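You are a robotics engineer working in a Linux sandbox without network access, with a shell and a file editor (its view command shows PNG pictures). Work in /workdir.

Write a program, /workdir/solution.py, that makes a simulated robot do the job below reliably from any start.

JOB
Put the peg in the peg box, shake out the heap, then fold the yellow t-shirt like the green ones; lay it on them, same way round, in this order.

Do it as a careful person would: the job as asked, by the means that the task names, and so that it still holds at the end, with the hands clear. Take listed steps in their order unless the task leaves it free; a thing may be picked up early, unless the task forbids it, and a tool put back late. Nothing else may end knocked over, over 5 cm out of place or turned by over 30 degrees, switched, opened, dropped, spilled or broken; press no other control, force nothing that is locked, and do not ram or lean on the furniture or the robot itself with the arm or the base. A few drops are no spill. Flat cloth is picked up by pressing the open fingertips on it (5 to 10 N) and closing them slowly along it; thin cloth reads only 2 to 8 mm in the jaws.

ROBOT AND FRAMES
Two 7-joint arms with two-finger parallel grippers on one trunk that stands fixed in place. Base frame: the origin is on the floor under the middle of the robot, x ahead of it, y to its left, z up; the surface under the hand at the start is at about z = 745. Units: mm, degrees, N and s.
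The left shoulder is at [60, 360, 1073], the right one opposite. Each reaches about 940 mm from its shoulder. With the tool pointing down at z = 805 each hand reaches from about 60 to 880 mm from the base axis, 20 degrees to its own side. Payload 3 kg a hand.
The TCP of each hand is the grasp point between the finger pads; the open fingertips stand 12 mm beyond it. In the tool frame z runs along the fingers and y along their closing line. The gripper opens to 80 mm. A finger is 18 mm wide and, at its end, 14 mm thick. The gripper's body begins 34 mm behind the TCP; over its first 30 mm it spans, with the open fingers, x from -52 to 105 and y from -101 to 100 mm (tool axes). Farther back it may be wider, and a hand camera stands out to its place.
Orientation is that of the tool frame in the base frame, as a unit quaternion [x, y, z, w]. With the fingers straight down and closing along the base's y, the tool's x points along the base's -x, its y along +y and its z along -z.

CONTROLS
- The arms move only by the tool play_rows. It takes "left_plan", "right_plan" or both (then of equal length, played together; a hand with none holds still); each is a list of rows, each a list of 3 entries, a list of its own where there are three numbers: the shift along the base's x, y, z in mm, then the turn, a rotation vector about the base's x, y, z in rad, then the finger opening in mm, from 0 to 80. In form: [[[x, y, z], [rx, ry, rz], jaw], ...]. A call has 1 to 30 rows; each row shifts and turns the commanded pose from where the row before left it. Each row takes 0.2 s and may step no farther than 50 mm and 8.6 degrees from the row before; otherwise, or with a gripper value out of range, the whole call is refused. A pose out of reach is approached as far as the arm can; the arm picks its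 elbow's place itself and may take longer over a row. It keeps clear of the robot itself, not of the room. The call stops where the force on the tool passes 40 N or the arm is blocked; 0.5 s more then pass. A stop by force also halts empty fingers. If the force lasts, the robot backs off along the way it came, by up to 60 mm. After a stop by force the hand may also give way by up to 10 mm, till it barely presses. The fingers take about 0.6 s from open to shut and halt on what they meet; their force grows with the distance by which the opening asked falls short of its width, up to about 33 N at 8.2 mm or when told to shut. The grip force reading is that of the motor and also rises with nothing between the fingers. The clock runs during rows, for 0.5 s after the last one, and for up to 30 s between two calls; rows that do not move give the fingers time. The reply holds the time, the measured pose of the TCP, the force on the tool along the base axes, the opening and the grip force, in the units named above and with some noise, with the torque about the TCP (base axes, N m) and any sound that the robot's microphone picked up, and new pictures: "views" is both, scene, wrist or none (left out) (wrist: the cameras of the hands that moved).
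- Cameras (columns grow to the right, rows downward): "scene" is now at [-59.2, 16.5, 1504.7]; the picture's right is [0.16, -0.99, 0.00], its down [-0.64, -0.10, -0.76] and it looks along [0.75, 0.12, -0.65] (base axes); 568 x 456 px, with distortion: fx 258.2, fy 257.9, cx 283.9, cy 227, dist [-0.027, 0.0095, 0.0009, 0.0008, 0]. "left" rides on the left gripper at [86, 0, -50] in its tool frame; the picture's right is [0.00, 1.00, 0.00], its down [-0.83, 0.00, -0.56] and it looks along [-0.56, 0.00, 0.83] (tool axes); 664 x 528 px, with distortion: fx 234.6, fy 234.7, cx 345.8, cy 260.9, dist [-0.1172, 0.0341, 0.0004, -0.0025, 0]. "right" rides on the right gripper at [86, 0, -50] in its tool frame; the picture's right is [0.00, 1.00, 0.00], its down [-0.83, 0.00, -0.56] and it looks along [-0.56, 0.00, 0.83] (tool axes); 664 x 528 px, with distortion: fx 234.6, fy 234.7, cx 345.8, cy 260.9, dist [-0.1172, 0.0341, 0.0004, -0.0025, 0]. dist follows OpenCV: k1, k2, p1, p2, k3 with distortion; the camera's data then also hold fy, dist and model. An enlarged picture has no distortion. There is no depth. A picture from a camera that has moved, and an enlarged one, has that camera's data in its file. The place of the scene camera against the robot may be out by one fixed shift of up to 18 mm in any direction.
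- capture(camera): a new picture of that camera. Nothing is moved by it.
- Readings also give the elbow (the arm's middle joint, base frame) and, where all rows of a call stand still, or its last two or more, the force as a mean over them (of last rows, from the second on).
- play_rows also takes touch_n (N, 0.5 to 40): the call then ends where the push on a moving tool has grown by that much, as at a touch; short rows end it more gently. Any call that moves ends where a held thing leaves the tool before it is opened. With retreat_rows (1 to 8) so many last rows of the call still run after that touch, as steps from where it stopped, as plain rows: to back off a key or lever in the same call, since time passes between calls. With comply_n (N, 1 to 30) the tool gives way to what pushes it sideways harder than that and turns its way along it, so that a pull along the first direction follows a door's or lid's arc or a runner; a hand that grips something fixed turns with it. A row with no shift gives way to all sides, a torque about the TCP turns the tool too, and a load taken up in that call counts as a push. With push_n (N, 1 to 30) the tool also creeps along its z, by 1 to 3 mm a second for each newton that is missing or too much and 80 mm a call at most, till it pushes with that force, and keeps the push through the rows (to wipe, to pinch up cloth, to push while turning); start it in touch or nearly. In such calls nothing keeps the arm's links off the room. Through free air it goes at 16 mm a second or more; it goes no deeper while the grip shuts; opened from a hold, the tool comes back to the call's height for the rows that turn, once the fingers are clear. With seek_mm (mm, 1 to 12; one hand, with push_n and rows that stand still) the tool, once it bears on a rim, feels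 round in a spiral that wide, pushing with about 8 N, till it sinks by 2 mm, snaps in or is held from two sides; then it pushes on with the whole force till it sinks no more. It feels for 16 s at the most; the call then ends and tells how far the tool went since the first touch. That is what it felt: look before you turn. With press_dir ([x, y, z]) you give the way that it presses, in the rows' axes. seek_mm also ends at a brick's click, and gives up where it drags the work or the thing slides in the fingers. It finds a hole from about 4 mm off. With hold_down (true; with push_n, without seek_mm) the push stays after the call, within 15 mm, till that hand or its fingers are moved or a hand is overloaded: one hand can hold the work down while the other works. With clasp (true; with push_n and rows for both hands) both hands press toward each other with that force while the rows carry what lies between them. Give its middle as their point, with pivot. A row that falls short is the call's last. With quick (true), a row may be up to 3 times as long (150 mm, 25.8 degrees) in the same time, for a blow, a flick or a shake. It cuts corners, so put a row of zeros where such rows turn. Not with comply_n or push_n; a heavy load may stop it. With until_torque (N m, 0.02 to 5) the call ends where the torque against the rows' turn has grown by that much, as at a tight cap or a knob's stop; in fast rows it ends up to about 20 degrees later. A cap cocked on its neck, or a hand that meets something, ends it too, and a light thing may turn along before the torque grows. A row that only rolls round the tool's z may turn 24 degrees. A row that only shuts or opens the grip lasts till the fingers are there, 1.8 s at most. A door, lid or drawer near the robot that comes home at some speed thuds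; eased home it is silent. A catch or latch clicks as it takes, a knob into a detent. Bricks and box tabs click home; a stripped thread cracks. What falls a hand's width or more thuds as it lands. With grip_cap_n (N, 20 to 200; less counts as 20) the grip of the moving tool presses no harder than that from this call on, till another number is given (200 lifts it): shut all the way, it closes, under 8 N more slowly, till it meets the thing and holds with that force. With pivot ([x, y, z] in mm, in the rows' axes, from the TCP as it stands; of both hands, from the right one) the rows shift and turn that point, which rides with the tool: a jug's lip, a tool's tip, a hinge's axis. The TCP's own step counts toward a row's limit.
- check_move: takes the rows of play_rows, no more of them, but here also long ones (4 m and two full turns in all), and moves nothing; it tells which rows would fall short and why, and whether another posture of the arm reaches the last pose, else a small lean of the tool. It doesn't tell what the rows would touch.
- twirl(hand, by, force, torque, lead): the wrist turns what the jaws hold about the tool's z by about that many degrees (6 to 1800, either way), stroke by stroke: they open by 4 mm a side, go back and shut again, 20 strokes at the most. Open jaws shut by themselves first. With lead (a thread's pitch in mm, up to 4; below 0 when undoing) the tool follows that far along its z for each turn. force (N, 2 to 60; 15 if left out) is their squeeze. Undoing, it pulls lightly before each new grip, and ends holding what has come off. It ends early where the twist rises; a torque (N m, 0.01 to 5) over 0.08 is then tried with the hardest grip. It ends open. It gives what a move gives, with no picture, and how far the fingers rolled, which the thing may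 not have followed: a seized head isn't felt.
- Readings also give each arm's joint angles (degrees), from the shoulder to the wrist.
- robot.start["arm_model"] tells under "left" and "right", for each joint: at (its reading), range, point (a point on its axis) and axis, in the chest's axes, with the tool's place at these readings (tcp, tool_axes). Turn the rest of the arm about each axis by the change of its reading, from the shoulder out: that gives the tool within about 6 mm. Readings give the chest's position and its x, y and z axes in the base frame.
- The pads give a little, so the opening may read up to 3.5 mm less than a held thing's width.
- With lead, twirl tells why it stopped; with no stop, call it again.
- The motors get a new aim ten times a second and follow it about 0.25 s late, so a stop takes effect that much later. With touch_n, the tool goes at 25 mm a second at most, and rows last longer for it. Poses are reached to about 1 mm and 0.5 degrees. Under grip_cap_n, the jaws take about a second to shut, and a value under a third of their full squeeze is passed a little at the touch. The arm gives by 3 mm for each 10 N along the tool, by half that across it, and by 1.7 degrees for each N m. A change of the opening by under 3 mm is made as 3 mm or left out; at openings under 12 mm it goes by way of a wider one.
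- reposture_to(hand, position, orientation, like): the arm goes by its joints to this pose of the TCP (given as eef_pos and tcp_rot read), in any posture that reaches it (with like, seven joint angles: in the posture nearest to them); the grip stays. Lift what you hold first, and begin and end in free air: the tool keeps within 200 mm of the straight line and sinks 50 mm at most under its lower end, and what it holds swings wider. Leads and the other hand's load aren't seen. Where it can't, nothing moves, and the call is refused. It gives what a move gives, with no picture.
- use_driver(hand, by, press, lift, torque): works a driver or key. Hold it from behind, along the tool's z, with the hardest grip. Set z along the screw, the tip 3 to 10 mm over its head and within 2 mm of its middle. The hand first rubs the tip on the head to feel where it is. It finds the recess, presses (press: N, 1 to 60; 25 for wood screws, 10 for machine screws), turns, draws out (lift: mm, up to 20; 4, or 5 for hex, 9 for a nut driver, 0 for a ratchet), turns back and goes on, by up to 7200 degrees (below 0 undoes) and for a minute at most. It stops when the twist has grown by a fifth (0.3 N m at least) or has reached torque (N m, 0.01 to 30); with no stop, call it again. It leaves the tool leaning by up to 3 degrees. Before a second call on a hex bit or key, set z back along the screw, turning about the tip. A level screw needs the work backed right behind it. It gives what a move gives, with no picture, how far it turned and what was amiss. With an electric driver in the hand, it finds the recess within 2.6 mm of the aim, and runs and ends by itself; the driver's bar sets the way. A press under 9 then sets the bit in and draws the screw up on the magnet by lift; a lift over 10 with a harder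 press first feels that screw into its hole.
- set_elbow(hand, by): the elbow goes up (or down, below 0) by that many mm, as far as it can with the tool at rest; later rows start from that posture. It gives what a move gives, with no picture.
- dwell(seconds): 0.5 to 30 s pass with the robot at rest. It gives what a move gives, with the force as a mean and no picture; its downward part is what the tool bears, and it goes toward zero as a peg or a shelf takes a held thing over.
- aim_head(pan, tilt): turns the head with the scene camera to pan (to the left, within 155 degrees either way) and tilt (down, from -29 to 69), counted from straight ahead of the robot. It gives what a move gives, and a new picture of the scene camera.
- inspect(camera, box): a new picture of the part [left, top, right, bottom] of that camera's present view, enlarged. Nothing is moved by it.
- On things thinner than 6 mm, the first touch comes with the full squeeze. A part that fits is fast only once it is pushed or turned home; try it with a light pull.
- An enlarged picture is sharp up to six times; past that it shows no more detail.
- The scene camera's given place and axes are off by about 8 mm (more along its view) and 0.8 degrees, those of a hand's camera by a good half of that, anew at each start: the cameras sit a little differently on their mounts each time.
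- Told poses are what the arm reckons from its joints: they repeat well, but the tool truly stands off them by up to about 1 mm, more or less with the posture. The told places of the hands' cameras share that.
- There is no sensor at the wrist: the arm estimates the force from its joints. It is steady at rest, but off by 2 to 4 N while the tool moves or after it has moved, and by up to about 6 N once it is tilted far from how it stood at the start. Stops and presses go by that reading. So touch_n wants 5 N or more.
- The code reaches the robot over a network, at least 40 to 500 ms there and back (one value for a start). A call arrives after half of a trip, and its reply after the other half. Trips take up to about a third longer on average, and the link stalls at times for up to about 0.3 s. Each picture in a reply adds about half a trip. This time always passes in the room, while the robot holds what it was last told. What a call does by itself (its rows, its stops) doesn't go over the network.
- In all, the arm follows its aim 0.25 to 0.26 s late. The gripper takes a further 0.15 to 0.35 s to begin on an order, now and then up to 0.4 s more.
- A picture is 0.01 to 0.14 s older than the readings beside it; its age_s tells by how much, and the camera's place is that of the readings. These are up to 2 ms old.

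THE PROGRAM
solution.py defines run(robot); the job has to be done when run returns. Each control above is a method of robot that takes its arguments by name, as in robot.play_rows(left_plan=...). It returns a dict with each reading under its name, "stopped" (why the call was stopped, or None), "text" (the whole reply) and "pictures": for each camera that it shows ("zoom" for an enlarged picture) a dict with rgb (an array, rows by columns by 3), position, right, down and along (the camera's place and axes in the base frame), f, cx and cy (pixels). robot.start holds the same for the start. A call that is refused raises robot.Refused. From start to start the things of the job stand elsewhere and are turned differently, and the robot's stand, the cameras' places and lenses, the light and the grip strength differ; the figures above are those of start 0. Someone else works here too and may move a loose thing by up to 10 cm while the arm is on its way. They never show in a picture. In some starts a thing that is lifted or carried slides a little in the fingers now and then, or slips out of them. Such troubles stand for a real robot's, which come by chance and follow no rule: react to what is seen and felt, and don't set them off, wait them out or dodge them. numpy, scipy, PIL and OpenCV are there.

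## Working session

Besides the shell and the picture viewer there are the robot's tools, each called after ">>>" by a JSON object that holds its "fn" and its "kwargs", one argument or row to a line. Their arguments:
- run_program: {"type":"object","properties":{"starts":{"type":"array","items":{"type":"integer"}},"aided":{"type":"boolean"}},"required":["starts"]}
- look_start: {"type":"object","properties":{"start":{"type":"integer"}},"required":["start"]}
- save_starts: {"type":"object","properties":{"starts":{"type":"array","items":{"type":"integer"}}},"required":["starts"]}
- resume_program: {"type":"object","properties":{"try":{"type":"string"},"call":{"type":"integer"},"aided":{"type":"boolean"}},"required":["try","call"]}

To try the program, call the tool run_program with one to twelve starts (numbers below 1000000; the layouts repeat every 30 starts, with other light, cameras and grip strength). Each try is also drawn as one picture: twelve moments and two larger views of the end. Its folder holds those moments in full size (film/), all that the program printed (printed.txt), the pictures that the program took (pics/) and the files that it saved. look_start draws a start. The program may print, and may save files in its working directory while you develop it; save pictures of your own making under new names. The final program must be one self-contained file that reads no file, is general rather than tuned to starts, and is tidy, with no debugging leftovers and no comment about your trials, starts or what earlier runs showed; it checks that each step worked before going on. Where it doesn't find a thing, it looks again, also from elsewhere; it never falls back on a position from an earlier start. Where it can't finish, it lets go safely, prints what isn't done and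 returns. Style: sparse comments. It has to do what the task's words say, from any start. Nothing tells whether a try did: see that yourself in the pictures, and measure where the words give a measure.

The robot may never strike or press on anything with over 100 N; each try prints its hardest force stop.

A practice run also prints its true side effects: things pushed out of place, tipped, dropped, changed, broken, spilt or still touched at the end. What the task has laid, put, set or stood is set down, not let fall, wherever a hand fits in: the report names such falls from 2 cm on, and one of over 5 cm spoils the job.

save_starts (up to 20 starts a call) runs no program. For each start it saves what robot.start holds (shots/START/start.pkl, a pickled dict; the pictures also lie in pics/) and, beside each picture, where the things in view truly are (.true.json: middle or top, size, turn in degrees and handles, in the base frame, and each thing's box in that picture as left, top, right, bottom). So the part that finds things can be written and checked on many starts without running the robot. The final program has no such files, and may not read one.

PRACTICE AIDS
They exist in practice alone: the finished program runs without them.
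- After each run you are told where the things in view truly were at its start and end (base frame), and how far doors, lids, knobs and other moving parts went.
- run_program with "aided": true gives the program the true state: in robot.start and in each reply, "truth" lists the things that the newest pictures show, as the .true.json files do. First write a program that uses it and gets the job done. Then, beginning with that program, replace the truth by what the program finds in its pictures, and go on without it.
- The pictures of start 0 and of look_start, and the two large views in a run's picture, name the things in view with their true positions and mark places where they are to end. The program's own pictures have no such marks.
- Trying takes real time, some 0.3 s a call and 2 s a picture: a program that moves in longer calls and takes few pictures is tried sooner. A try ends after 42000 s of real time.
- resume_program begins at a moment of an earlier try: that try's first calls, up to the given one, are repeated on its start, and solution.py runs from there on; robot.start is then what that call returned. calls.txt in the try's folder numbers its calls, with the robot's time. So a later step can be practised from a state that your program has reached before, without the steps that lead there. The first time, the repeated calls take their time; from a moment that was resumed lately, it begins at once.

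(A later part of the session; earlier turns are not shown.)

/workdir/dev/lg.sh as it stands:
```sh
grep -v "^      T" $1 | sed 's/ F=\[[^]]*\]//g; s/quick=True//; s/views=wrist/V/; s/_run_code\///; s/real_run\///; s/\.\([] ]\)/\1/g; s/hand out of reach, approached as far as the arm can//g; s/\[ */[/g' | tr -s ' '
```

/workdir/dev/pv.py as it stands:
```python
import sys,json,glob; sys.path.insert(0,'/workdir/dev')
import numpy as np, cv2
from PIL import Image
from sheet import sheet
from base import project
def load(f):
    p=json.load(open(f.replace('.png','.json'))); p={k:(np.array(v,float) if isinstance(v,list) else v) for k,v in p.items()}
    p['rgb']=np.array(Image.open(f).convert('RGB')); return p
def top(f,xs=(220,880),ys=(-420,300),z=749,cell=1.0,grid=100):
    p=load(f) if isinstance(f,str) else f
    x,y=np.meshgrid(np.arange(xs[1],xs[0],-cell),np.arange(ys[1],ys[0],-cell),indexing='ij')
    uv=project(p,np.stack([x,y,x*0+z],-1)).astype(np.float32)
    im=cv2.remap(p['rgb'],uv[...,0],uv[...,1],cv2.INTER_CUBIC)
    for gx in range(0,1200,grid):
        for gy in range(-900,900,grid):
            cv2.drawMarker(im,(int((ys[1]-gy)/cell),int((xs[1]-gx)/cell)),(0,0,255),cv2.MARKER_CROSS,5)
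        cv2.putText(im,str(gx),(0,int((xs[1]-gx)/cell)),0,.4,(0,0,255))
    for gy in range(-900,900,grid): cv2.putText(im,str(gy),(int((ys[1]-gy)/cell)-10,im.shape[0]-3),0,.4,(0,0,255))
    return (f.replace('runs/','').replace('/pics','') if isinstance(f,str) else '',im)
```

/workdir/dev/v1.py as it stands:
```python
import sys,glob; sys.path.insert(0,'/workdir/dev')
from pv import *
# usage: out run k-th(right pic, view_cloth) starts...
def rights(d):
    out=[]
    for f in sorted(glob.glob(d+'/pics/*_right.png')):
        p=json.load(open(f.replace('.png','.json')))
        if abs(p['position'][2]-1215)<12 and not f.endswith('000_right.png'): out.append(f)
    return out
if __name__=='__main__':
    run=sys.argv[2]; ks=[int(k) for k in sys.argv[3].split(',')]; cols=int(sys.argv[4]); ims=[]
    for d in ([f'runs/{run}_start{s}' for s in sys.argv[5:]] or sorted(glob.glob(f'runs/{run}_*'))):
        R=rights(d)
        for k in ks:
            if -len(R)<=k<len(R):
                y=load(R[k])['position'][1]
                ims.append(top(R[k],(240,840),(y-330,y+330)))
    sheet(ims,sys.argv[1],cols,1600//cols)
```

```bash
cd /workdir; ls runs/012_start95; ls runs/012_start95/pics | head -50; cat runs/012_start95/printed.txt | head -20; grep -n -i "stop" runs/012_start*/log.txt | cut -c1-330 | head -40
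```

```text
calls.txt
film
film.png
log.txt
pics
printed.txt
solution.py
000_left.json
000_left.png
000_right.json
000_right.png
000_scene.json
000_scene.png
001_left.json
001_left.png
002_left.json
002_left.png
009_left.json
009_left.png
010_left.json
010_left.png
016_left.json
016_left.png
023_left.json
023_left.png
024_left.json
024_left.png
024_right.json
024_right.png
026_left.json
026_left.png
026_right.json
026_right.png
032_left.json
032_left.png
032_right.json
032_right.png
039_left.json
039_left.png
039_right.json
039_right.png
046_left.json
046_left.png
046_right.json
046_right.png
051_left.json
051_left.png
051_right.json
051_right.png
059_left.json
059_left.png
059_right.json
059_right.png
066_left.json
066_left.png
066_right.json
066_right.png
STUCK time cap collar
runs/012_start102/log.txt:9:#4 +24 t=8.4 [stow_peg/pick_peg]  touch_n=7 rows=6 | l [644. 447. 767.] o=37.8 F=[-0. -1. -0.] q=[-14, 36, 5, 116, -6, 27, -71] TEXT ["stopped in row 6 (left hand): the force on the tool changed by as much as was asked; the commanded pose now lies on the row's line, as far along as the tool got"]
runs/012_start102/log.txt:19:#9 +72 t=18.7 [stow_peg/<genexpr>/place_peg]  touch_n=6 rows=8 | l [632. 318. 775.] o=16.2 F=[-0.  0.  1.] q=[-1, 33, 5, 120, -6, 26, -39] TEXT ["stopped in row 8 (left hand): the force on the tool changed by as much as was asked; the commanded pose now lies on the row's line, as far along as the too
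runs/012_start104/log.txt:9:#4 +26 t=8.7 [stow_peg/pick_peg]  touch_n=7 rows=6 | l [601. 518. 767.] o=37.5 F=[-1.  2. -2.] q=[-18, 33, 1, 122, -2, 24, -69] TEXT ["stopped in row 6 (left hand): the force on the tool changed by as much as was asked; the commanded pose now lies on the row's line, as far along as the tool got"]
runs/012_start104/log.txt:19:#9 +72 t=20.7 [stow_peg/<genexpr>/place_peg]  touch_n=6 rows=8 | l [631. 367. 775.] o=16.2 F=[-1.  0. -2.] q=[-5, 33, 4, 120, -5, 26, -45] TEXT ["stopped in row 8 (left hand): the force on the tool changed by as much as was asked; the commanded pose now lies on the row's line, as far along as the too
runs/012_start106/log.txt:9:#4 +26 t=8.7 [stow_peg/pick_peg]  touch_n=7 rows=6 | l [632. 386. 768.] o=37.8 F=[ 1.  3. -1.] q=[0, 34, -1, 120, 2, 25, -18] TEXT ["stopped in row 6 (left hand): the force on the tool changed by as much as was asked; the commanded pose now lies on the row's line, as far along as the tool got"]
runs/012_start106/log.txt:19:#9 +72 t=20.6 [stow_peg/<genexpr>/place_peg]  touch_n=6 rows=8 | l [635. 267. 775.] o=16.0 F=[-1.  2.  3.] q=[3, 34, 5, 118, -6, 26, -34] TEXT ["stopped in row 8 (left hand): the force on the tool changed by as much as was asked; the commanded pose now lies on the row's line, as far along as the tool
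runs/012_start106/log.txt:84:#40 +2371 t=125.5 [shake_out/spread/pinch]  push_n=7 rows=5 | l [439. 129. 757.] o=3.6 F=[-1.  2.  2.] q=[22, 24, 6, 144, -13, 11, -18] | r [ 585. -327.  759.] o=12.0 F=[-1. -1.  2.] q=[11, 31, -6, 129, 10, 19, -109] TEXT ['stopped in row 5 (left hand): the force on the tool passed its limit at 40 N 
runs/012_start116/log.txt:9:#4 +26 t=9.0 [stow_peg/pick_peg]  touch_n=7 rows=6 | l [705. 452. 767.] o=38.4 F=[1. 1. 0.] q=[-12, 43, 4, 101, -5, 34, -54] TEXT ["stopped in row 6 (left hand): the force on the tool changed by as much as was asked; the commanded pose now lies on the row's line, as far along as the tool got"]
runs/012_start116/log.txt:19:#9 +59 t=19.1 [stow_peg/<genexpr>/place_peg]  touch_n=6 rows=8 | l [759. 265. 780.] o=15.8 F=[-1. -0.  0.] q=[2, 50, 6, 87, -7, 42, -35] TEXT ["stopped in row 8 (left hand): the force on the tool changed by as much as was asked; the commanded pose now lies on the row's line, as far along as the tool 
runs/012_start117/log.txt:9:#4 +23 t=8.5 [stow_peg/pick_peg]  touch_n=7 rows=6 | l [698. 326. 768.] o=38.2 F=[-1.  1. -0.] q=[-6, 42, 9, 104, -11, 33, -56] TEXT ["stopped in row 6 (left hand): the force on the tool changed by as much as was asked; the commanded pose now lies on the row's line, as far along as the tool got"]
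runs/012_start117/log.txt:19:#9 +74 t=19.1 [stow_peg/<genexpr>/place_peg]  touch_n=6 rows=8 | l [751. 170. 776.] o=16.3 F=[-2.  1.  1.] q=[8, 53, 8, 83, -10, 44, -27] TEXT ["stopped in row 8 (left hand): the force on the tool changed by as much as was asked; the commanded pose now lies on the row's line, as far along as the tool
runs/012_start117/log.txt:98:#46 +2762 t=146.8 [shake_out/spread/pinch]  push_n=7 rows=5 | l [436.  24. 758.] o=26.2 F=[-1.  3.  0.] q=[25, 30, 12, 133, -21, 18, -11] | r [ 568. -408.  761.] o=10.2 F=[-1.  0.  3.] q=[8, 30, -11, 132, 19, 18, -147] TEXT ['stopped in row 5 (left hand): the force on the tool passed its limit at 40 
runs/012_start90/log.txt:9:#4 +28 t=8.6 [stow_peg/pick_peg]  touch_n=7 rows=6 | l [654. 487. 768.] o=38.3 F=[-2.  1. -1.] q=[-10, 38, -1, 112, 1, 29, -3] TEXT ["stopped in row 6 (left hand): the force on the tool changed by as much as was asked; the commanded pose now lies on the row's line, as far along as the tool got"]
runs/012_start90/log.txt:19:#9 +80 t=20.2 [stow_peg/<genexpr>/place_peg]  touch_n=6 rows=8 | l [684. 366. 774.] o=15.9 F=[-0.  1.  0.] q=[-9, 39, 8, 108, -10, 32, -42] TEXT ["stopped in row 8 (left hand): the force on the tool changed by as much as was asked; the commanded pose now lies on the row's line, as far along as the too
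runs/012_start90/log.txt:84:#40 +2782 t=131.0 [shake_out/spread/pinch]  push_n=7 rows=5 | l [425. 210. 757.] o=32.4 F=[-2.  3.  4.] q=[15, 20, 3, 153, -14, 5, -27] | r [ 638. -218.  761.] o=9.7 F=[ 2. -1.  4.] q=[13, 37, 0, 115, 0, 26, -88] TEXT ['stopped in row 5 (left hand): the force on the tool passed its limit at 59 N (the 
runs/012_start91/log.txt:9:#4 +25 t=8.8 [stow_peg/pick_peg]  touch_n=7 rows=6 | l [644. 430. 767.] o=38.2 F=[ 0. -0. -2.] q=[-17, 36, 9, 116, -12, 27, -86] TEXT ["stopped in row 6 (left hand): the force on the tool changed by as much as was asked; the commanded pose now lies on the row's line, as far along as the tool got"]
runs/012_start91/log.txt:19:#9 +70 t=20.4 [stow_peg/<genexpr>/place_peg]  touch_n=6 rows=8 | l [688. 316. 775.] o=15.7 F=[ 1. -1.  1.] q=[-2, 40, 6, 107, -7, 32, -38] TEXT ["stopped in row 8 (left hand): the force on the tool changed by as much as was asked; the commanded pose now lies on the row's line, as far along as the tool
runs/012_start91/log.txt:63:#30 +1569 t=83.3 [shake_out/spread/pinch]  push_n=7 rows=5 | l [725. 130. 758.] o=3.6 F=[ 2. -1. -0.] q=[14, 52, 5, 86, -7, 41, -82] | r [ 429. -247.  759.] o=17.6 F=[-1. -1.  4.] q=[15, 19, 1, 155, -1, 4, -27] TEXT ['stopped in row 5 (left hand): the force on the tool passed its limit at 40 N (the re
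runs/012_start91/log.txt:74:#35 +1899 t=99.3 [shake_out/draw_out/pinch]  push_n=7 rows=5 | r [737. 124. 760.] o=13.4 F=[-1. -1.  0.] q=[29, 73, 5, 52, 29, 38, -72] TEXT ['stopped in row 5 (right hand): the force on the tool passed its limit at 40 N (the readings are from after the stop); the commanded pose is now the measured on
runs/012_start92/log.txt:9:#4 +27 t=9.0 [stow_peg/pick_peg]  touch_n=7 rows=6 | l [650. 405. 767.] o=37.6 F=[-1.  2.  1.] q=[-17, 37, 12, 115, -16, 28, -108] TEXT ["stopped in row 6 (left hand): the force on the tool changed by as much as was asked; the commanded pose now lies on the row's line, as far along as the tool got"]
runs/012_start92/log.txt:19:#9 +77 t=18.8 [stow_peg/<genexpr>/place_peg]  touch_n=6 rows=8 | l [634. 269. 775.] o=15.8 F=[-0.  1.  1.] q=[-9, 36, 17, 118, -21, 28, -108] TEXT ["stopped in row 8 (left hand): the force on the tool changed by as much as was asked; the commanded pose now lies on the row's line, as far along as the t
runs/012_start93/log.txt:9:#4 +26 t=8.5 [stow_peg/pick_peg]  touch_n=7 rows=6 | l [657. 347. 767.] o=38.2 F=[0. 1. 0.] q=[-3, 37, 4, 115, -5, 28, -28] TEXT ["stopped in row 6 (left hand): the force on the tool changed by as much as was asked; the commanded pose now lies on the row's line, as far along as the tool got"]
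runs/012_start93/log.txt:19:#9 +80 t=19.4 [stow_peg/<genexpr>/place_peg]  touch_n=6 rows=8 | l [685. 220. 775.] o=16.0 F=[ 1.  0. -0.] q=[4, 41, 8, 104, -10, 34, -28] TEXT ["stopped in row 8 (left hand): the force on the tool changed by as much as was asked; the commanded pose now lies on the row's line, as far along as the tool
runs/012_start95/log.txt:9:#4 +23 t=7.6 [stow_peg/pick_peg]  touch_n=7 rows=6 | l [688. 219. 784.] o=38.4 F=[-0. -0.  1.] q=[10, 40, 2, 104, -3, 34, 0] TEXT ["stopped in row 5 (left hand): the force on the tool changed by as much as was asked; the commanded pose now lies on the row's line, as far along as the tool got"]
runs/012_start95/log.txt:21:#10 +50 t=18.2 [stow_peg/pick_peg]  touch_n=7 rows=6 | l [703. 245. 776.] o=38.1 F=[2. 1. 2.] q=[-2, 44, 11, 101, 10, 35, -17] TEXT ["stopped in row 6 (left hand): the force on the tool changed by as much as was asked; the commanded pose now lies on the row's line, as far along as the tool got"]
runs/012_start95/log.txt:31:#15 +96 t=28.1 [stow_peg/<genexpr>/place_peg]  touch_n=6 rows=8 | l [684. 114. 785.] o=16.3 F=[1. 1. 1.] q=[12, 44, 10, 97, -11, 38, -19] TEXT ["stopped in row 7 (left hand): the force on the tool changed by as much as was asked; the commanded pose now lies on the row's line, as far along as the tool 
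runs/012_start95/log.txt:73:#35 +1459 t=91.4 [shake_out/spread/pinch]  quick=True rows=12 | l [ 747. -212.  792.] o=39.8 F=[3. 2. 1.] q=[42, 85, -2, 42, 13, 0, -10] | r [ 430. -505.  786.] o=39.8 F=[-2.  0. -1.] q=[7, 16, -21, 153, 29, 12, -75] TEXT ['stopped in row 12 (left hand): the force on the tool passed its limit at 96 N 
runs/012_start98/log.txt:9:#4 +24 t=7.7 [stow_peg/pick_peg]  touch_n=7 rows=6 | l [636. 435. 767.] o=38.4 F=[-2. -2. -1.] q=[-7, 35, 0, 118, 0, 25, -15] TEXT ["stopped in row 6 (left hand): the force on the tool changed by as much as was asked; the commanded pose now lies on the row's line, as far along as the tool got"]
runs/012_start98/log.txt:19:#9 +70 t=16.9 [stow_peg/<genexpr>/place_peg]  touch_n=6 rows=8 | l [649. 317. 775.] o=16.0 F=[-1. -0.  0.] q=[-2, 35, 6, 116, -8, 28, -32] TEXT ["stopped in row 8 (left hand): the force on the tool changed by as much as was asked; the commanded pose now lies on the row's line, as far along as the tool
runs/012_start99/log.txt:9:#4 +28 t=9.6 [stow_peg/pick_peg]  touch_n=7 rows=6 | l [652. 215. 768.] o=38.0 F=[-2.  0. -1.] q=[1, 39, 12, 111, -15, 30, -67] TEXT ["stopped in row 6 (left hand): the force on the tool changed by as much as was asked; the commanded pose now lies on the row's line, as far along as the tool got"]
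runs/012_start99/log.txt:19:#9 +74 t=21.6 [stow_peg/<genexpr>/place_peg]  touch_n=6 rows=8 | l [639.  65. 776.] o=16.4 F=[-1.  1.  0.] q=[7, 45, 20, 101, -24, 37, -90] TEXT ["stopped in row 8 (left hand): the force on the tool changed by as much as was asked; the commanded pose now lies on the row's line, as far along as the too
runs/012_start99/log.txt:91:#42 +2439 t=137.3 [fold/fold_side/pinch]  quick=True rows=15 | l [ 646. -298.  788.] o=39.9 F=[-0.  2.  1.] q=[50, 79, -3, 52, 6, 0, -1] | r [ 380. -388.  780.] o=39.9 F=[2. 0. 1.] q=[0, 10, -2, 167, 8, 1, -12] TEXT ['stopped in row 15 (left hand): the force on the tool passed its limit at 76 N (the r
runs/012_start99/log.txt:98:#45 +2489 t=148.7 [fold/fold_side/pinch]  quick=True rows=15 | l [ 644. -298.  788.] o=39.9 F=[0. 2. 2.] q=[47, 78, 0, 53, -15, -1, 15] | r [ 380. -388.  781.] o=39.9 F=[ 4.  0. -2.] q=[1, 10, -2, 167, 14, 2, -16] TEXT ['stopped in row 15 (left hand): the force on the tool passed its limit at 77 N (th
runs/012_start99/log.txt:105:#48 +2536 t=159.1 [fold/fold_side/pinch]  quick=True rows=15 | l [ 645. -297.  787.] o=39.9 F=[-2.  1.  5.] q=[43, 79, 3, 51, -28, 0, 24] | r [ 380. -387.  781.] o=39.9 F=[ 2. -1.  0.] q=[3, 10, -3, 167, 16, 2, -17] TEXT ['stopped in row 15 (left hand): the force on the tool passed its limit at 73 N 
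```

```bash
cd /workdir; grep -h -i "passed its limit\|blocked\|out of reach" runs/012_start*/log.txt | wc -l; for s in 90 91 92 93 95 98 99 102 104 106 116 117; do grep -i "passed its limit\|blocked\|out of reach" runs/012_start$s/log.txt | sed "s/^/$s /; s/the force on the tool passed its limit/F/; s/(the readings.*//; s/ F=\[[^]]*\]//g; s/\.\([] ]\)/\1/g" | cut -c1-300; done
```

```text
15
90 #40 +2782 t=131.0 [shake_out/spread/pinch]  push_n=7 rows=5 | l [425 210 757] o=32.4 q=[15, 20, 3, 153, -14, 5, -27] | r [ 638 -218  761] o=9.7 q=[13, 37, 0, 115, 0, 26, -88] TEXT ['stopped in row 5 (left hand): F at 59 N 
91 #30 +1569 t=83.3 [shake_out/spread/pinch]  push_n=7 rows=5 | l [725 130 758] o=3.6 q=[14, 52, 5, 86, -7, 41, -82] | r [ 429 -247  759] o=17.6 q=[15, 19, 1, 155, -1, 4, -27] TEXT ['stopped in row 5 (left hand): F at 40 N 
91 #35 +1899 t=99.3 [shake_out/draw_out/pinch]  push_n=7 rows=5 | r [737 124 760] o=13.4 q=[29, 73, 5, 52, 29, 38, -72] TEXT ['stopped in row 5 (right hand): F at 40 N 
93 #51 +2893 t=158.8 [fold/fold_length]   rows=16 | l [676   6 787] o=2.0 q=[-4, 87, 75, 59, -74, 92, -34] | r [ 684 -138  779] o=1.6 q=[12, 48, 5, 88, 7, 54, -80] TEXT ['left hand out of reach, approached as far as the arm can: row 16 (row 16: the arm would meet the other arm; short by 9.0 mm and 1
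93 #53 +2927 t=160.7 [fold/fold_length/let_go]   rows=4 | l [680   8 788] o=40.2 q=[-4, 87, 75, 58, -74, 93, -35] | r [ 701 -137  786] o=39.8 q=[12, 50, 5, 83, 7, 57, -80] TEXT ['left hand out of reach, approached as far as the arm can: row 2 (row 2: the arm would meet the other arm; short by 16.0 m
93 #64 +3558 t=190.2 [_run_code/stack]   rows=19 | l [387 392 836] o=7.4 q=[-110, 52, 85, 161, -80, 53, -49] | r [364 234 828] o=6.6 q=[59, 39, 3, 99, -3, 42, -18] TEXT ["left hand out of reach, approached as far as the arm can: row 18 (row 18: the arm would meet the robot's body; short by 8.0 mm an
93 #66 +3614 t=192.5 [stack/let_go]   rows=4 | l [387 392 835] o=49.9 q=[-110, 52, 85, 161, -80, 53, -50] | r [346 236 836] o=50.3 q=[61, 37, 2, 101, -2, 41, -17] TEXT ["left hand out of reach, approached as far as the arm can: row 2 (row 2: the arm would meet the robot's body; short by 20.0 mm and 
93 #67 +3625 t=193.5 [_run_code/look]  quick=True views=wrist rows=11 | l [387 392 836] o=49.9 q=[-110, 52, 85, 161, -80, 53, -50] | r [346 236 905] o=50.3 q=[61, 30, 3, 100, -2, 48, -17] TEXT ["left hand out of reach, approached as far as the arm can: row 1 (row 1: the arm would meet the robot's bo
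95 #35 +1459 t=91.4 [shake_out/spread/pinch]  quick=True rows=12 | l [ 747 -212  792] o=39.8 q=[42, 85, -2, 42, 13, 0, -10] | r [ 430 -505  786] o=39.8 q=[7, 16, -21, 153, 29, 12, -75] TEXT ['stopped in row 12 (left hand): F at 96 N 
95 #36 +1463 t=92.9 [shake_out/spread/put_down/let_go]   rows=4 | l [ 759 -211  797] o=39.8 q=[39, 93, 0, 27, 2, 6, -3] | r [ 448 -504  795] o=39.8 q=[9, 16, -24, 151, 26, 15, -72] TEXT ['left hand out of reach, approached as far as the arm can: row 2 (row 2: the arm is stretched; short by 7.0 mm an
99 #42 +2439 t=137.3 [fold/fold_side/pinch]  quick=True rows=15 | l [ 646 -298  788] o=39.9 q=[50, 79, -3, 52, 6, 0, -1] | r [ 380 -388  780] o=39.9 q=[0, 10, -2, 167, 8, 1, -12] TEXT ['stopped in row 15 (left hand): F at 76 N 
99 #45 +2489 t=148.7 [fold/fold_side/pinch]  quick=True rows=15 | l [ 644 -298  788] o=39.9 q=[47, 78, 0, 53, -15, -1, 15] | r [ 380 -388  781] o=39.9 q=[1, 10, -2, 167, 14, 2, -16] TEXT ['stopped in row 15 (left hand): F at 77 N 
99 #48 +2536 t=159.1 [fold/fold_side/pinch]  quick=True rows=15 | l [ 645 -297  787] o=39.9 q=[43, 79, 3, 51, -28, 0, 24] | r [ 380 -387  781] o=39.9 q=[3, 10, -3, 167, 16, 2, -17] TEXT ['stopped in row 15 (left hand): F at 73 N 
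106 #40 +2371 t=125.5 [shake_out/spread/pinch]  push_n=7 rows=5 | l [439 129 757] o=3.6 q=[22, 24, 6, 144, -13, 11, -18] | r [ 585 -327  759] o=12.0 q=[11, 31, -6, 129, 10, 19, -109] TEXT ['stopped in row 5 (left hand): F at 40 N 
117 #46 +2762 t=146.8 [shake_out/spread/pinch]  push_n=7 rows=5 | l [436  24 758] o=26.2 q=[25, 30, 12, 133, -21, 18, -11] | r [ 568 -408  761] o=10.2 q=[8, 30, -11, 132, 19, 18, -147] TEXT ['stopped in row 5 (left hand): F at 40 N 
```

```bash
cd /workdir; python3 dev/v1.py out/a.png 012 0,1,2 6 90 91 92 93 95 98 99 102 104 106 116 117
```

```text
(no output)
```

View /workdir/out/a.png

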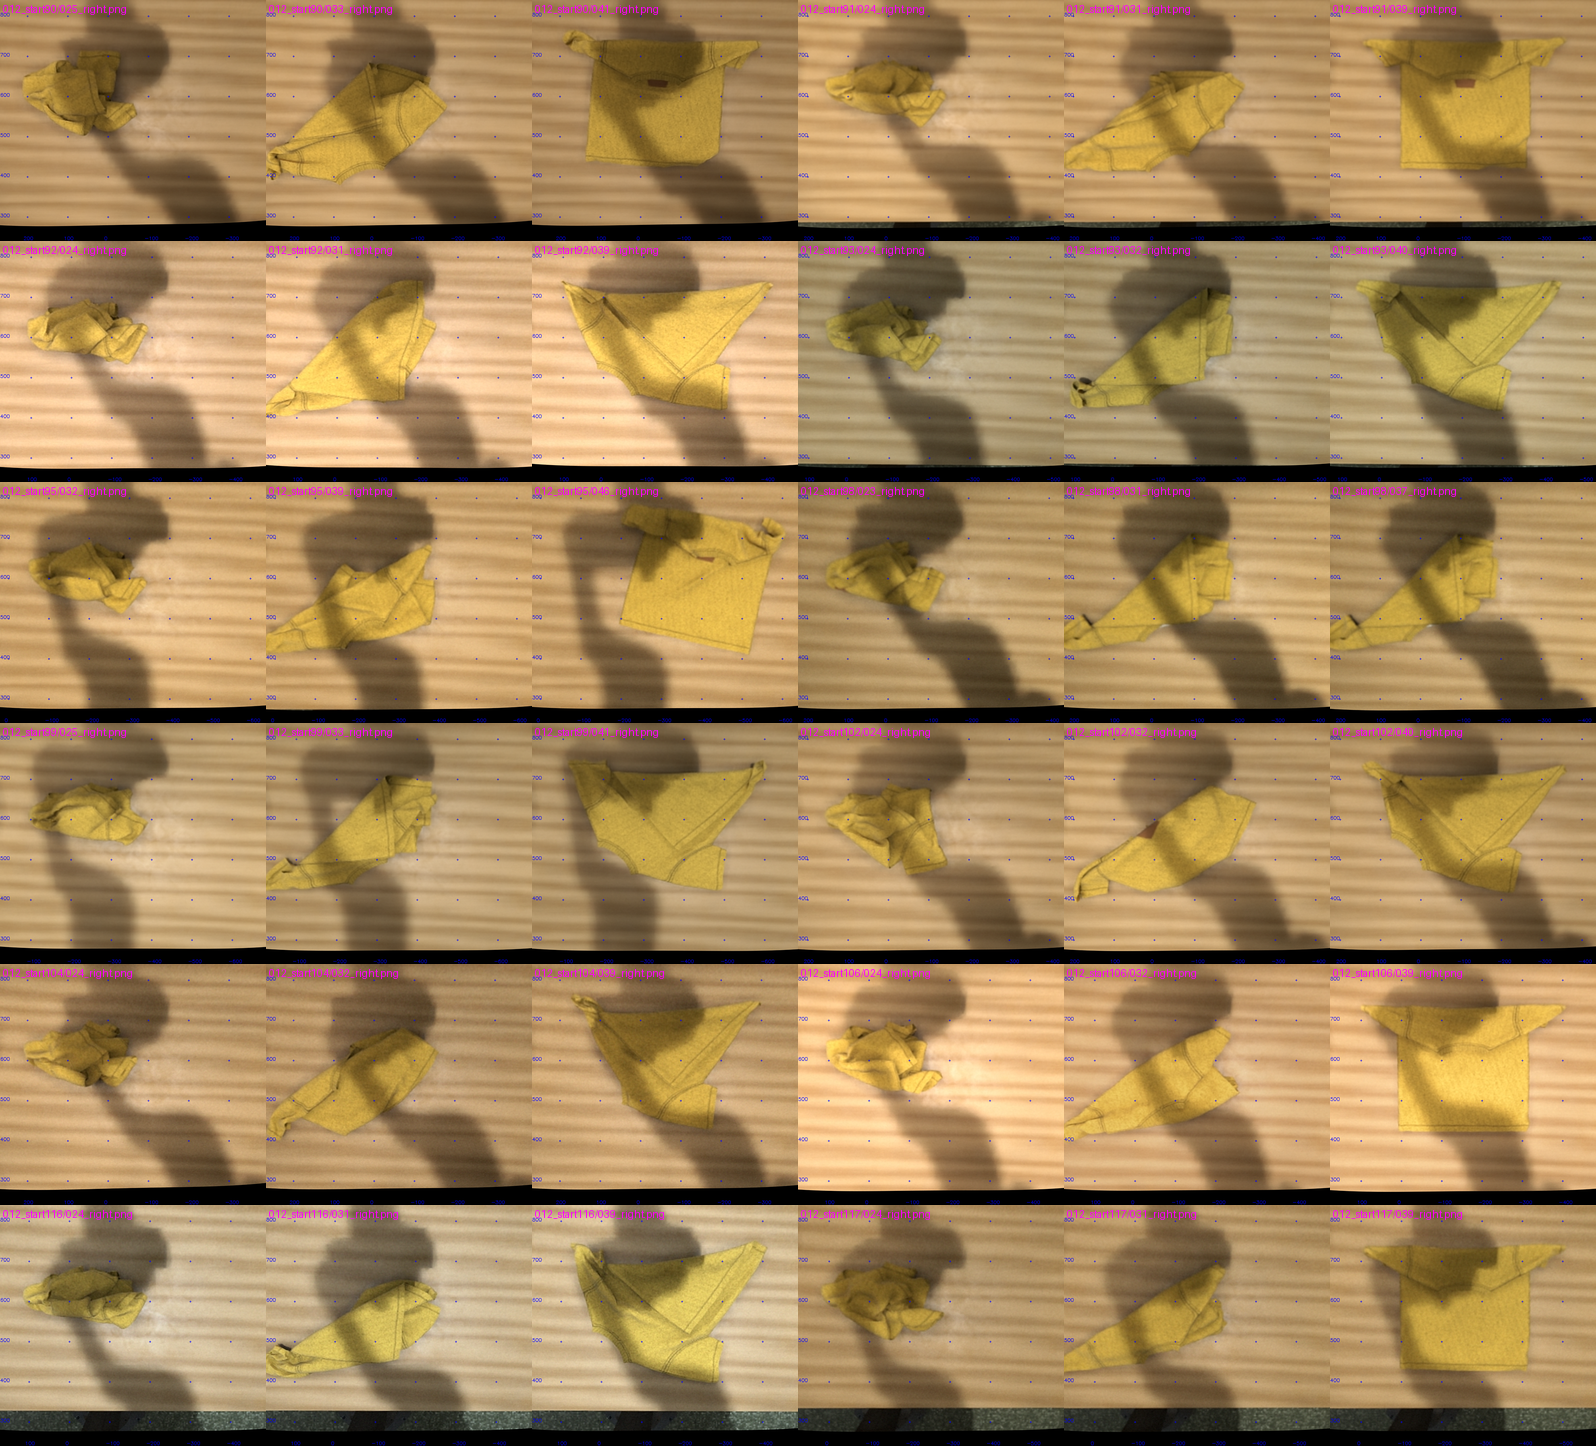

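```bash
cd /workdir; python3 dev/v1.py out/a.png 012 3,4,5 6 90 91 95 98 104 106 117; for s in 90 91 95 98 104 106 117; do echo "== $s"; grep -B1 "NOTE" runs/012_start$s/log.txt | grep -v "^--" | cut -c1-130; done
```

```text
== 90
      T [[447, 133, 747], [468, -145, 747], [721, -285, 756], [726, 176, 768], [643, -38, 751]] {'top_z': 781.0, 'lies_open': 0.7}
NOTE collar [420.6, -56.2] -175.6 6.5 104612.0 False
      T [[520, -100, 779], [719, -255, 750], [462, -196, 753], [765, 166, 757], [594, -20, 747]] {'top_z': 783.0, 'lies_open': 0.4
NOTE collar [558.0, 17.9] -228.5 8.5 71928.0 False
      T [[473, -385, 758], [720, -310, 757], [449, -304, 767], [363, -89, 752], [538, -243, 747]] {'top_z': 809.0, 'lies_open': 0.
NOTE collar [368.9, -232.3] -162.5 7.5 59140.0 False
== 91
      T [[421, 61, 747], [419, -255, 747], [728, -346, 759], [725, 140, 760], [640, -102, 752]] {'top_z': 768.0, 'lies_open': 0.75
NOTE collar [405.2, -71.6] -185.4 8.7 110320.0 False
      T [[517, -128, 767], [734, -352, 759], [432, -201, 753], [739, 131, 766], [554, 33, 752]] {'top_z': 776.0, 'lies_open': 0.56
NOTE collar [548.1, 33.9] -233.8 4.6 83020.0 False
      T [[517, -128, 767], [734, -352, 759], [432, -201, 753], [742, 132, 770], [553, 33, 752]] {'top_z': 776.0, 'lies_open': 0.56
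NOTE collar [547.3, 32.8] -233.5 4.5 83124.0 False
      T [[451, 96, 747], [415, -232, 751], [716, -336, 755], [765, 122, 746], [628, -89, 753]] {'top_z': 784.0, 'lies_open': 0.7}
NOTE collar [592.2, 79.4] 80.7 7.5 102640.0 False
== 95
      T [[493, -193, 748], [420, -508, 756], [750, -556, 760], [741, -201, 755], [657, -424, 753]] {'top_z': 790.0, 'lies_open': 0
NOTE collar [757.2, -454.5] -17.2 7.3 104308.0 False
      T [[493, -193, 748], [420, -508, 756], [750, -556, 760], [741, -201, 755], [657, -424, 753]] {'top_z': 790.0, 'lies_open': 0
NOTE collar [757.8, -452.1] -16.8 7.6 104320.0 False
      T [[741, -45, 749], [520, -259, 767], [728, -569, 759], [446, -181, 749], [528, -432, 747]] {'top_z': 767.0, 'lies_open': 0.
NOTE collar [518.7, -440.2] -141.1 1.8 90736.0 False
== 98
      T [[502, -113, 772], [697, -182, 747], [648, -184, 749], [448, 231, 777], [482, -17, 760]] {'top_z': 779.0, 'lies_open': 0.3
NOTE collar [426.8, 102.1] -169.6 4.4 56224.0 False
      T [[502, -113, 772], [697, -182, 747], [648, -184, 749], [448, 231, 777], [482, -17, 760]] {'top_z': 779.0, 'lies_open': 0.3
NOTE collar [426.6, 106.5] -170.3 4.2 56140.0 False
      T [[502, -113, 772], [697, -182, 747], [648, -184, 749], [448, 231, 777], [482, -17, 760]] {'top_z': 779.0, 'lies_open': 0.3
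NOTE collar [426.4, 104.6] -170.0 4.2 56304.0 False
      T [[502, -113, 772], [697, -182, 747], [648, -184, 749], [448, 231, 777], [482, -17, 760]] {'top_z': 779.0, 'lies_open': 0.3
NOTE collar [426.5, 105.0] -170.1 4.3 56272.0 False
      T [[502, -113, 772], [697, -182, 747], [648, -184, 749], [448, 231, 777], [482, -17, 760]] {'top_z': 779.0, 'lies_open': 0.3
NOTE collar [426.1, 106.6] -170.4 4.3 56220.0 False
      T [[502, -113, 772], [697, -182, 747], [648, -184, 749], [448, 231, 777], [482, -17, 760]] {'top_z': 779.0, 'lies_open': 0.3
NOTE collar [426.4, 106.2] -170.4 4.2 56192.0 False
== 104
      T [[531, -79, 764], [738, -280, 764], [429, -163, 752], [747, 143, 776], [547, 56, 747]] {'top_z': 782.0, 'lies_open': 0.56}
NOTE collar [449.9, -35.6] -205.4 7.5 82392.0 False
      T [[487, 139, 746], [415, -165, 757], [722, -288, 753], [758, 161, 746], [621, -43, 756]] {'top_z': 778.0, 'lies_open': 0.69
NOTE collar [426.5, 21.6] -195.0 7.8 103216.0 False
      T [[444, 128, 748], [417, -187, 757], [725, -297, 757], [712, 183, 746], [633, -54, 751]] {'top_z': 772.0, 'lies_open': 0.73
NOTE collar [417.8, 2.6] -190.3 9.4 108348.0 False
== 106
      T [[432, 6, 748], [431, -308, 752], [725, -397, 756], [720, 82, 756], [628, -154, 752]] {'top_z': 772.0, 'lies_open': 0.71}
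NOTE collar [416.0, -124.6] -184.9 9.4 106780.0 False
      T [[523, -180, 761], [739, -399, 760], [431, -260, 754], [734, 77, 769], [542, -20, 749]] {'top_z': 775.0, 'lies_open': 0.59
NOTE collar [457.3, -125.0] -202.5 5.3 85896.0 False
      T [[521, -187, 760], [732, -406, 748], [438, -277, 749], [742, 91, 751], [539, -37, 750]] {'top_z': 779.0, 'lies_open': 0.59
NOTE collar [536.4, -24.0] -227.5 2.6 87312.0 False
== 117
      T [[434, -98, 751], [429, -408, 747], [723, -494, 755], [713, -17, 760], [626, -256, 756]] {'top_z': 774.0, 'lies_open': 0.7
NOTE collar [414.8, -280.7] -176.0 8.5 105348.0 False
      T [[529, -281, 764], [737, -498, 762], [437, -363, 755], [748, -23, 763], [545, -123, 748]] {'top_z': 778.0, 'lies_open': 0.
NOTE collar [539.5, -116.7] -229.2 2.1 86712.0 False
      T [[681, 51, 747], [773, -204, 752], [454, -349, 758], [433, 114, 759], [375, -116, 748]] {'top_z': 774.0, 'lies_open': 0.84
NOTE flat [330.7, -165.6] 196.3 18.7 [254.7, 218.5] 125076.0 False
NOTE collar [358.6, -117.2] -179.7 3.8 125076.0 False
      T [[441, -135, 754], [465, -451, 757], [732, -484, 753], [703, -26, 748], [612, -264, 751]] {'top_z': 778.0, 'lies_open': 0.
NOTE collar [750.5, -348.8] -4.9 8.2 100292.0 False
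```

View /workdir/out/a.png

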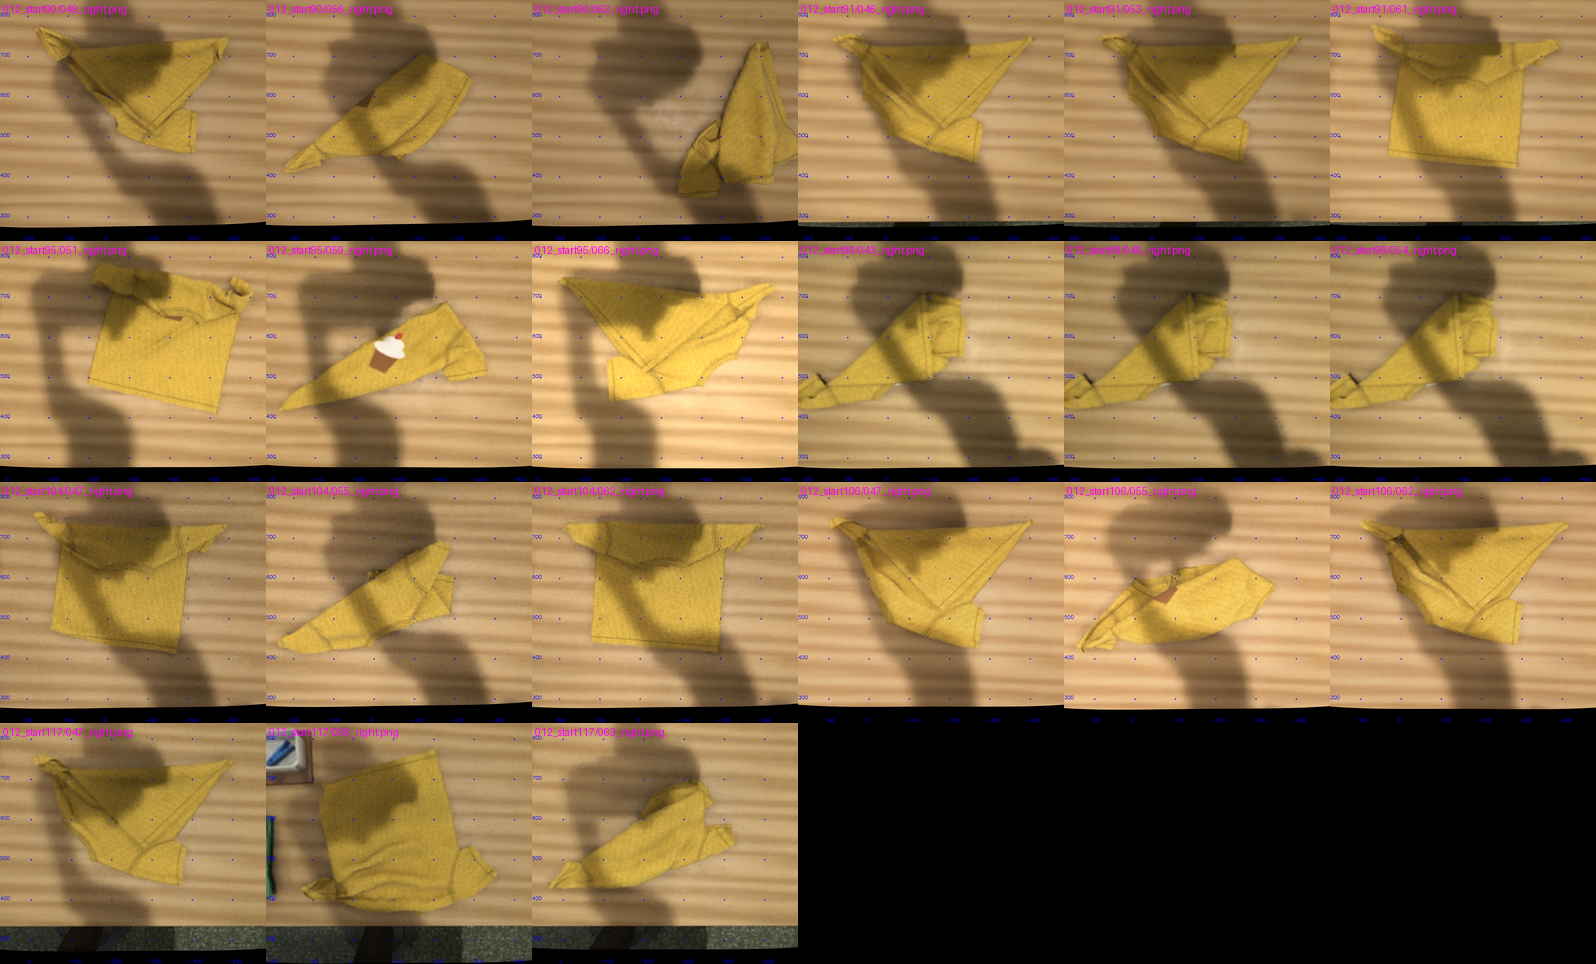

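```bash
cd /workdir; for s in 98 92; do echo "== $s"; sh dev/lg.sh runs/012_start$s/log.txt | grep "pinch" | sed 's/ q=\[[^]]*\]//g; s/shake_out\///' | cut -c1-170 | tail -12; done; echo; grep -h "push_n" runs/012_start*/log.txt | grep -o "[lr] \[[^]]*\] o=[0-9.]*" | awk '{print $(NF-1), $NF}' | tr -d ']' | sed 's/\. o=/:/' | sort | tr '\n' ' '; python3 -c "
import pickle
s=pickle.load(open('shots/0/start.pkl','rb'))
for h in ('left','right'):
    m=s['arm_model'][h]
    print(h, m if not isinstance(m,dict) else {k:v for k,v in m.items()})
" | cut -c1-1500
```

```text
== 98
#24 +1101 t=64.7 [spread/pinch] rows=12 | l [447 244 769] o=40.0 | r [681 -172 770] o=40.0
#25 +1273 t=71.0 [spread/pinch] push_n=7 rows=5 | l [447 245 758] o=0.0 | r [680 -172 760] o=3.2
#28 +1447 t=80.1 [draw_out/pinch] rows=10 | r [448 242 769] o=40.0
#29 +1517 t=82.1 [draw_out/pinch] push_n=7 rows=5 | r [447 243 757] o=0.0
#32 +1639 t=91.2 [draw_out/pinch] rows=10 | r [447 244 770] o=40.0
#33 +1682 t=93.1 [draw_out/pinch] push_n=7 rows=5 | r [447 244 761] o=0.0
#36 +1746 t=101.4 [draw_out/pinch] rows=10 | r [449 243 770] o=40.0
#37 +1788 t=103.3 [draw_out/pinch] push_n=7 rows=5 | r [451 243 757] o=0.0
#40 +1836 t=110.9 [draw_out/pinch] rows=10 | r [447 245 770] o=40.0
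#41 +1862 t=112.8 [draw_out/pinch] push_n=7 rows=5 | r [446 245 757] o=0.0
#44 +1915 t=121.3 [draw_out/pinch] rows=10 | r [448 244 769] o=40.0
#45 +1955 t=123.2 [draw_out/pinch] push_n=7 rows=5 | r [449 244 757] o=0.0
== 92
#19 +578 t=47.8 [draw_out/pinch] rows=11 | r [619 -170 770] o=39.6
#20 +647 t=49.8 [draw_out/pinch] push_n=7 rows=5 | r [620 -170 760] o=4.0
#24 +1012 t=65.6 [spread/pinch] rows=12 | l [418 177 768] o=39.9 | r [729 -196 769] o=39.6
#25 +1208 t=72.1 [spread/pinch] push_n=7 rows=5 | l [417 177 757] o=2.6 | r [730 -196 760] o=3.6
#29 +1533 t=86.6 [lay_flat/pinch] rows=9 | l [645 62 771] o=39.6 | r [443 -198 771] o=39.9
#30 +1640 t=89.2 [lay_flat/pinch] push_n=7 rows=5 | l [647 62 760] o=2.3 | r [444 -198 761] o=2.6
#35 +1888 t=106.3 [fold/fold_side/pinch] rows=8 | l [411 217 769] o=39.9 | r [686 130 770] o=39.9
#36 +1928 t=108.5 [fold/fold_side/pinch] push_n=7 rows=5 | l [412 217 760] o=3.3 | r [688 132 766] o=0.0
#39 +2003 t=116.2 [fold/fold_side/pinch] rows=8 | l [406 213 769] o=39.9 | r [686 135 770] o=39.9
#40 +2064 t=118.7 [fold/fold_side/pinch] push_n=7 rows=5 | l [406 213 760] o=3.6 | r [688 137 766] o=0.0
#43 +2137 t=127.8 [fold/fold_side/pinch] rows=8 | l [404 215 769] o=39.6 | r [685 138 772] o=39.9
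#44 +2193 t=130.5 [fold/fold_side/pinch] push_n=7 rows=5 | l [404 215 759] o=3.3 | r [687 138 766] o=0.0

757:0.0 757:0.0 757:0.0 757:0.0 757:2.6 757:2.6 757:3.2 757:3.6 757:32.4 757:4.1 758:0.0 758:26.2 758:3.0 758:3.0 758:3.4 758:3.5 758:3.6 758:4.0 758:4.0 758:4.0 758:4.0 758:4.3 758:4.5 759:12.0 759:17.6 759:2.7 759:3.0 759:3.1 759:3.1 759:3.1 759:3.2 759:3.3 759:3.4 759:3.4 759:3.4 759:3.5 759:3.5 759:3.6 759:3.8 759:3.9 759:3.9 759:4.0 759:4.1 759:4.2 759:4.2 759:4.2 759:4.2 759:4.3 759:4.3 760:0.0 760:0.0 760:1.9 760:13.4 760:2.3 760:2.3 760:2.5 760:2.5 760:2.5 760:2.6 760:2.7 760:2.8 760:3.0 760:3.1 760:3.1 760:3.2 760:3.3 760:3.5 760:3.6 760:3.6 760:3.6 760:3.8 760:3.8 760:3.8 760:4.0 760:4.0 760:4.1 760:4.1 760:4.2 760:4.2 760:4.3 760:4.3 760:4.3 760:4.6 761:0.0 761:0.0 761:1.6 761:10.2 761:2.3 761:2.5 761:2.6 761:2.6 761:2.7 761:3.2 761:3.2 761:9.7 762:2.0 762:2.2 762:2.2 762:2.4 762:2.7 762:2.7 762:2.9 762:3.6 762:4.0 762:4.2 762:4.3 763:2.2 763:4.3 763:6.6 764:2.0 764:3.8 764:7.4 764:8.6 765:5.0 766:0.0 766:0.0 766:0.0 left {'at': [4.66, 0.34, -0.19, 112.7, -0.03, 67.03, 4.41], 'range': [[-164.0, 164.0], [-99.0, 99.0], [-164.0, 164.0], [6.0, 174.0], [-164.0, 164.0], [-33.0, 179.0], [-209.0, 119.0]], 'point': [[60.0, 360.0, 0.0], [60.0, 360.0, 0.0], [61.9, 359.8, 316.0], [144.1, 353.4, 315.5], [528.6, 323.4, 241.2], [528.6, 323.4, 241.2], [616.2, 316.6, 134.1]], 'axis': [[0.0, 0.0, -1.0], [0.0812, 0.9967, 0.0], [-0.0059, 0.0005, -1.0], [0.0779, 0.997, 0.0], [-0.9175, 0.0717, 0.3913], [0.0781, 0.9969, 0.0005], [0.0012, -0.0006, 1.0]], 'slides': [False, False, False, False, False, False, False], 'tcp': [616.1, 316.7, 34.1], 'tool_axes': [[-1.0, 0.0012, 0.0012], [0.0012, 1.0, 0.0006], [-0.0012, 0.0006, -1.0]]}
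right {'at': [21.76, -8.6, 5.78, 127.73, 1.0, 60.82, 26.98], 'range': [[-164.0, 164.0], [-99.0, 99.0], [-164.0, 164.0], [6.0, 174.0], [-164.0, 164.0], [-33.0, 179.0], [-209.0, 119.0]], 'point': [[60.0, -360.0, 0.0], [60.0, -360.0, 0.0], [16.1, -377.5, 312.4], [88.4, -339.7, 324.7], [422.4, -168.0, 209.7], [422.4, -168.0, 209.7], [500.8, -128.0, 102.7]], 'axis': [[0.0, 0.0, 1.0], [-0.3708, 0.9287, 0.0], [-0.139, -0.0555, 0.9887], [-0.4613, 0.8871, -0.0151], [0.7781, 0.3964, -0.4873], [-0.4538, 0.8911, 0.0002], [0.0003, 0.0003, -1.0]], 'slides': [False, False, False, False, False, False, False], 'tcp': [500.8, -128.0, 2.7], 'tool_axes': [[-1.0, -0.0001, -0.0003], [-0.0002, 1.0, 0.0003], [0.0003, 0.0003, -1.0]]}
```

```bash
cd /workdir; python3 dev/v1.py out/a.png 012 3,4,5,6 4 93 116 102 99 92; for s in 92 93 99 102 116; do echo "== $s"; grep "NOTE\|AREA" runs/012_start$s/log.txt | cut -c1-200; done
```

```text
== 92
AREA 228.0 198.0 -153.0 [ 767. -356.] PILE [366. 368.] 3.1798300743103027 217.00180053710938 181.05723571777344
NOTE collar [497.4, -29.3] -217.9 1.7 95152.0 False
NOTE flat [311.8, -18.6] 179.1 3.7 [249.1, 242.5] 147212.0 False
NOTE folded 1 False 0 [307.8, -2.4] 177.4 3.8 [[192.0, 219.0, 163.0, 161.0, 157.0], [156.0, 235.0, 163.0, 163.0, 162.0]]
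NOTE folded 1 False 0 [306.7, -1.0] 177.5 3.8 [[188.0, 225.0, 163.0, 161.0, 157.0], [162.0, 230.0, 160.0, 161.0, 160.0]]
NOTE folded 1 False 0 [304.1, 10.6] 176.6 4.1 [[186.0, 223.0, 163.0, 160.0, 158.0], [161.0, 230.0, 161.0, 162.0, 162.0]]
== 93
AREA 280.0 150.0 -203.0 [ 793. -373.] PILE [432. 307.] -6.709838867187513 217.80577087402344 181.00079345703125
NOTE collar [526.1, -46.1] -227.9 1.5 94540.0 False
NOTE flat [284.5, -79.3] 184.0 2.7 [226.1, 239.2] 139272.0 False
NOTE side
NOTE sleeve
NOTE folded 1 True 0 [283.9, -73.1] 182.8 2.5 [[101.0, 105.0, 103.0, 107.0, 108.0], [172.0, 223.0, 160.0, 159.0, 155.0]]
NOTE side
NOTE sleeve
NOTE folded -1 True 0 [286.4, -79.7] 182.3 4.2 [[92.0, 98.0, 97.0, 99.0, 101.0], [96.0, 97.0, 98.0, 102.0, 112.0]]
NOTE length
NOTE packet [596.7, -68.2] 0.0 218.0 214.0 0.9
NOTE grip
NOTE lifted
NOTE laid
== 99
AREA 228.0 0.0 -354.0 [ 651. -545.] PILE [404. 145.] -7.016709298534876e-15 218.0 180.0
NOTE collar [500.2, -230.5] -220.3 1.8 97452.0 False
NOTE flat [265.2, -225.1] 178.5 3.1 [238.9, 244.0] 144396.0 False
NOTE side
NOTE sleeve
NOTE folded 1 True 92.1 [271.3, -158.6] 181.4 2.4 [[109.0, 107.0, 108.0, 107.0, 109.0], [159.0, 225.0, 158.0, 159.0, 158.0]]
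NOTE folded -1 False 0 [271.2, -157.6] 181.2 2.3 [[108.0, 108.0, 108.0, 108.0, 110.0], [159.0, 226.0, 159.0, 159.0, 159.0]]
NOTE folded -1 False 0 [271.5, -157.4] 181.2 2.3 [[108.0, 106.0, 106.0, 107.0, 108.0], [160.0, 227.0, 159.0, 159.0, 159.0]]
NOTE folded -1 False 0 [271.8, -157.2] 181.3 2.3 [[108.0, 107.0, 108.0, 106.0, 110.0], [160.0, 227.0, 159.0, 159.0, 159.0]]
== 102
AREA 228.0 248.0 -106.0 [ 722. -288.] PILE [402. 407.] -2.385940551757805 216.6470947265625 180.59503173828125
NOTE collar [519.9, 30.1] -226.3 2.5 89384.0 False
NOTE flat [322.3, -3.9] 179.0 3.8 [245.4, 242.5] 146648.0 False
NOTE side
NOTE sleeve
NOTE folded 1 True 0 [326.8, -8.9] 182.0 3.7 [[102.0, 99.0, 99.0, 97.0, 104.0], [180.0, 220.0, 157.0, 158.0, 159.0]]
NOTE side
NOTE sleeve
NOTE folded -1 True 0 [334.5, -18.0] 181.0 3.9 [[102.0, 99.0, 97.0, 96.0, 101.0], [101.0, 98.0, 97.0, 97.0, 107.0]]
NOTE length
NOTE packet [479.9, -21.3] 0.0 210.0 240.0 0.9
NOTE packet [480.3, -21.5] 1.1 209.6 242.0 0.9
== 116
AREA 332.0 198.0 -157.0 [ 798. -339.] PILE [494. 332.] -3.3664550781250115 217.62725830078125 180.51495361328125
NOTE collar [495.2, -23.3] -225.3 2.3 96028.0 False
NOTE flat [351.3, -43.3] 179.0 3.0 [228.4, 241.4] 143864.0 False
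NOTE side
NOTE sleeve
NOTE folded 1 True 0 [355.7, -50.2] 182.4 3.7 [[108.0, 102.0, 99.0, 98.0, 99.0], [176.0, 216.0, 156.0, 158.0, 156.0]]
NOTE side
NOTE sleeve
NOTE folded -1 True 0 [358.2, -52.7] 180.4 3.2 [[98.0, 97.0, 97.0, 98.0, 99.0], [99.0, 98.0, 96.0, 99.0, 102.0]]
NOTE length
NOTE packet [674.5, -56.2] 3.2 209.9 219.4 0.8
NOTE grip
NOTE lifted
NOTE laid
```

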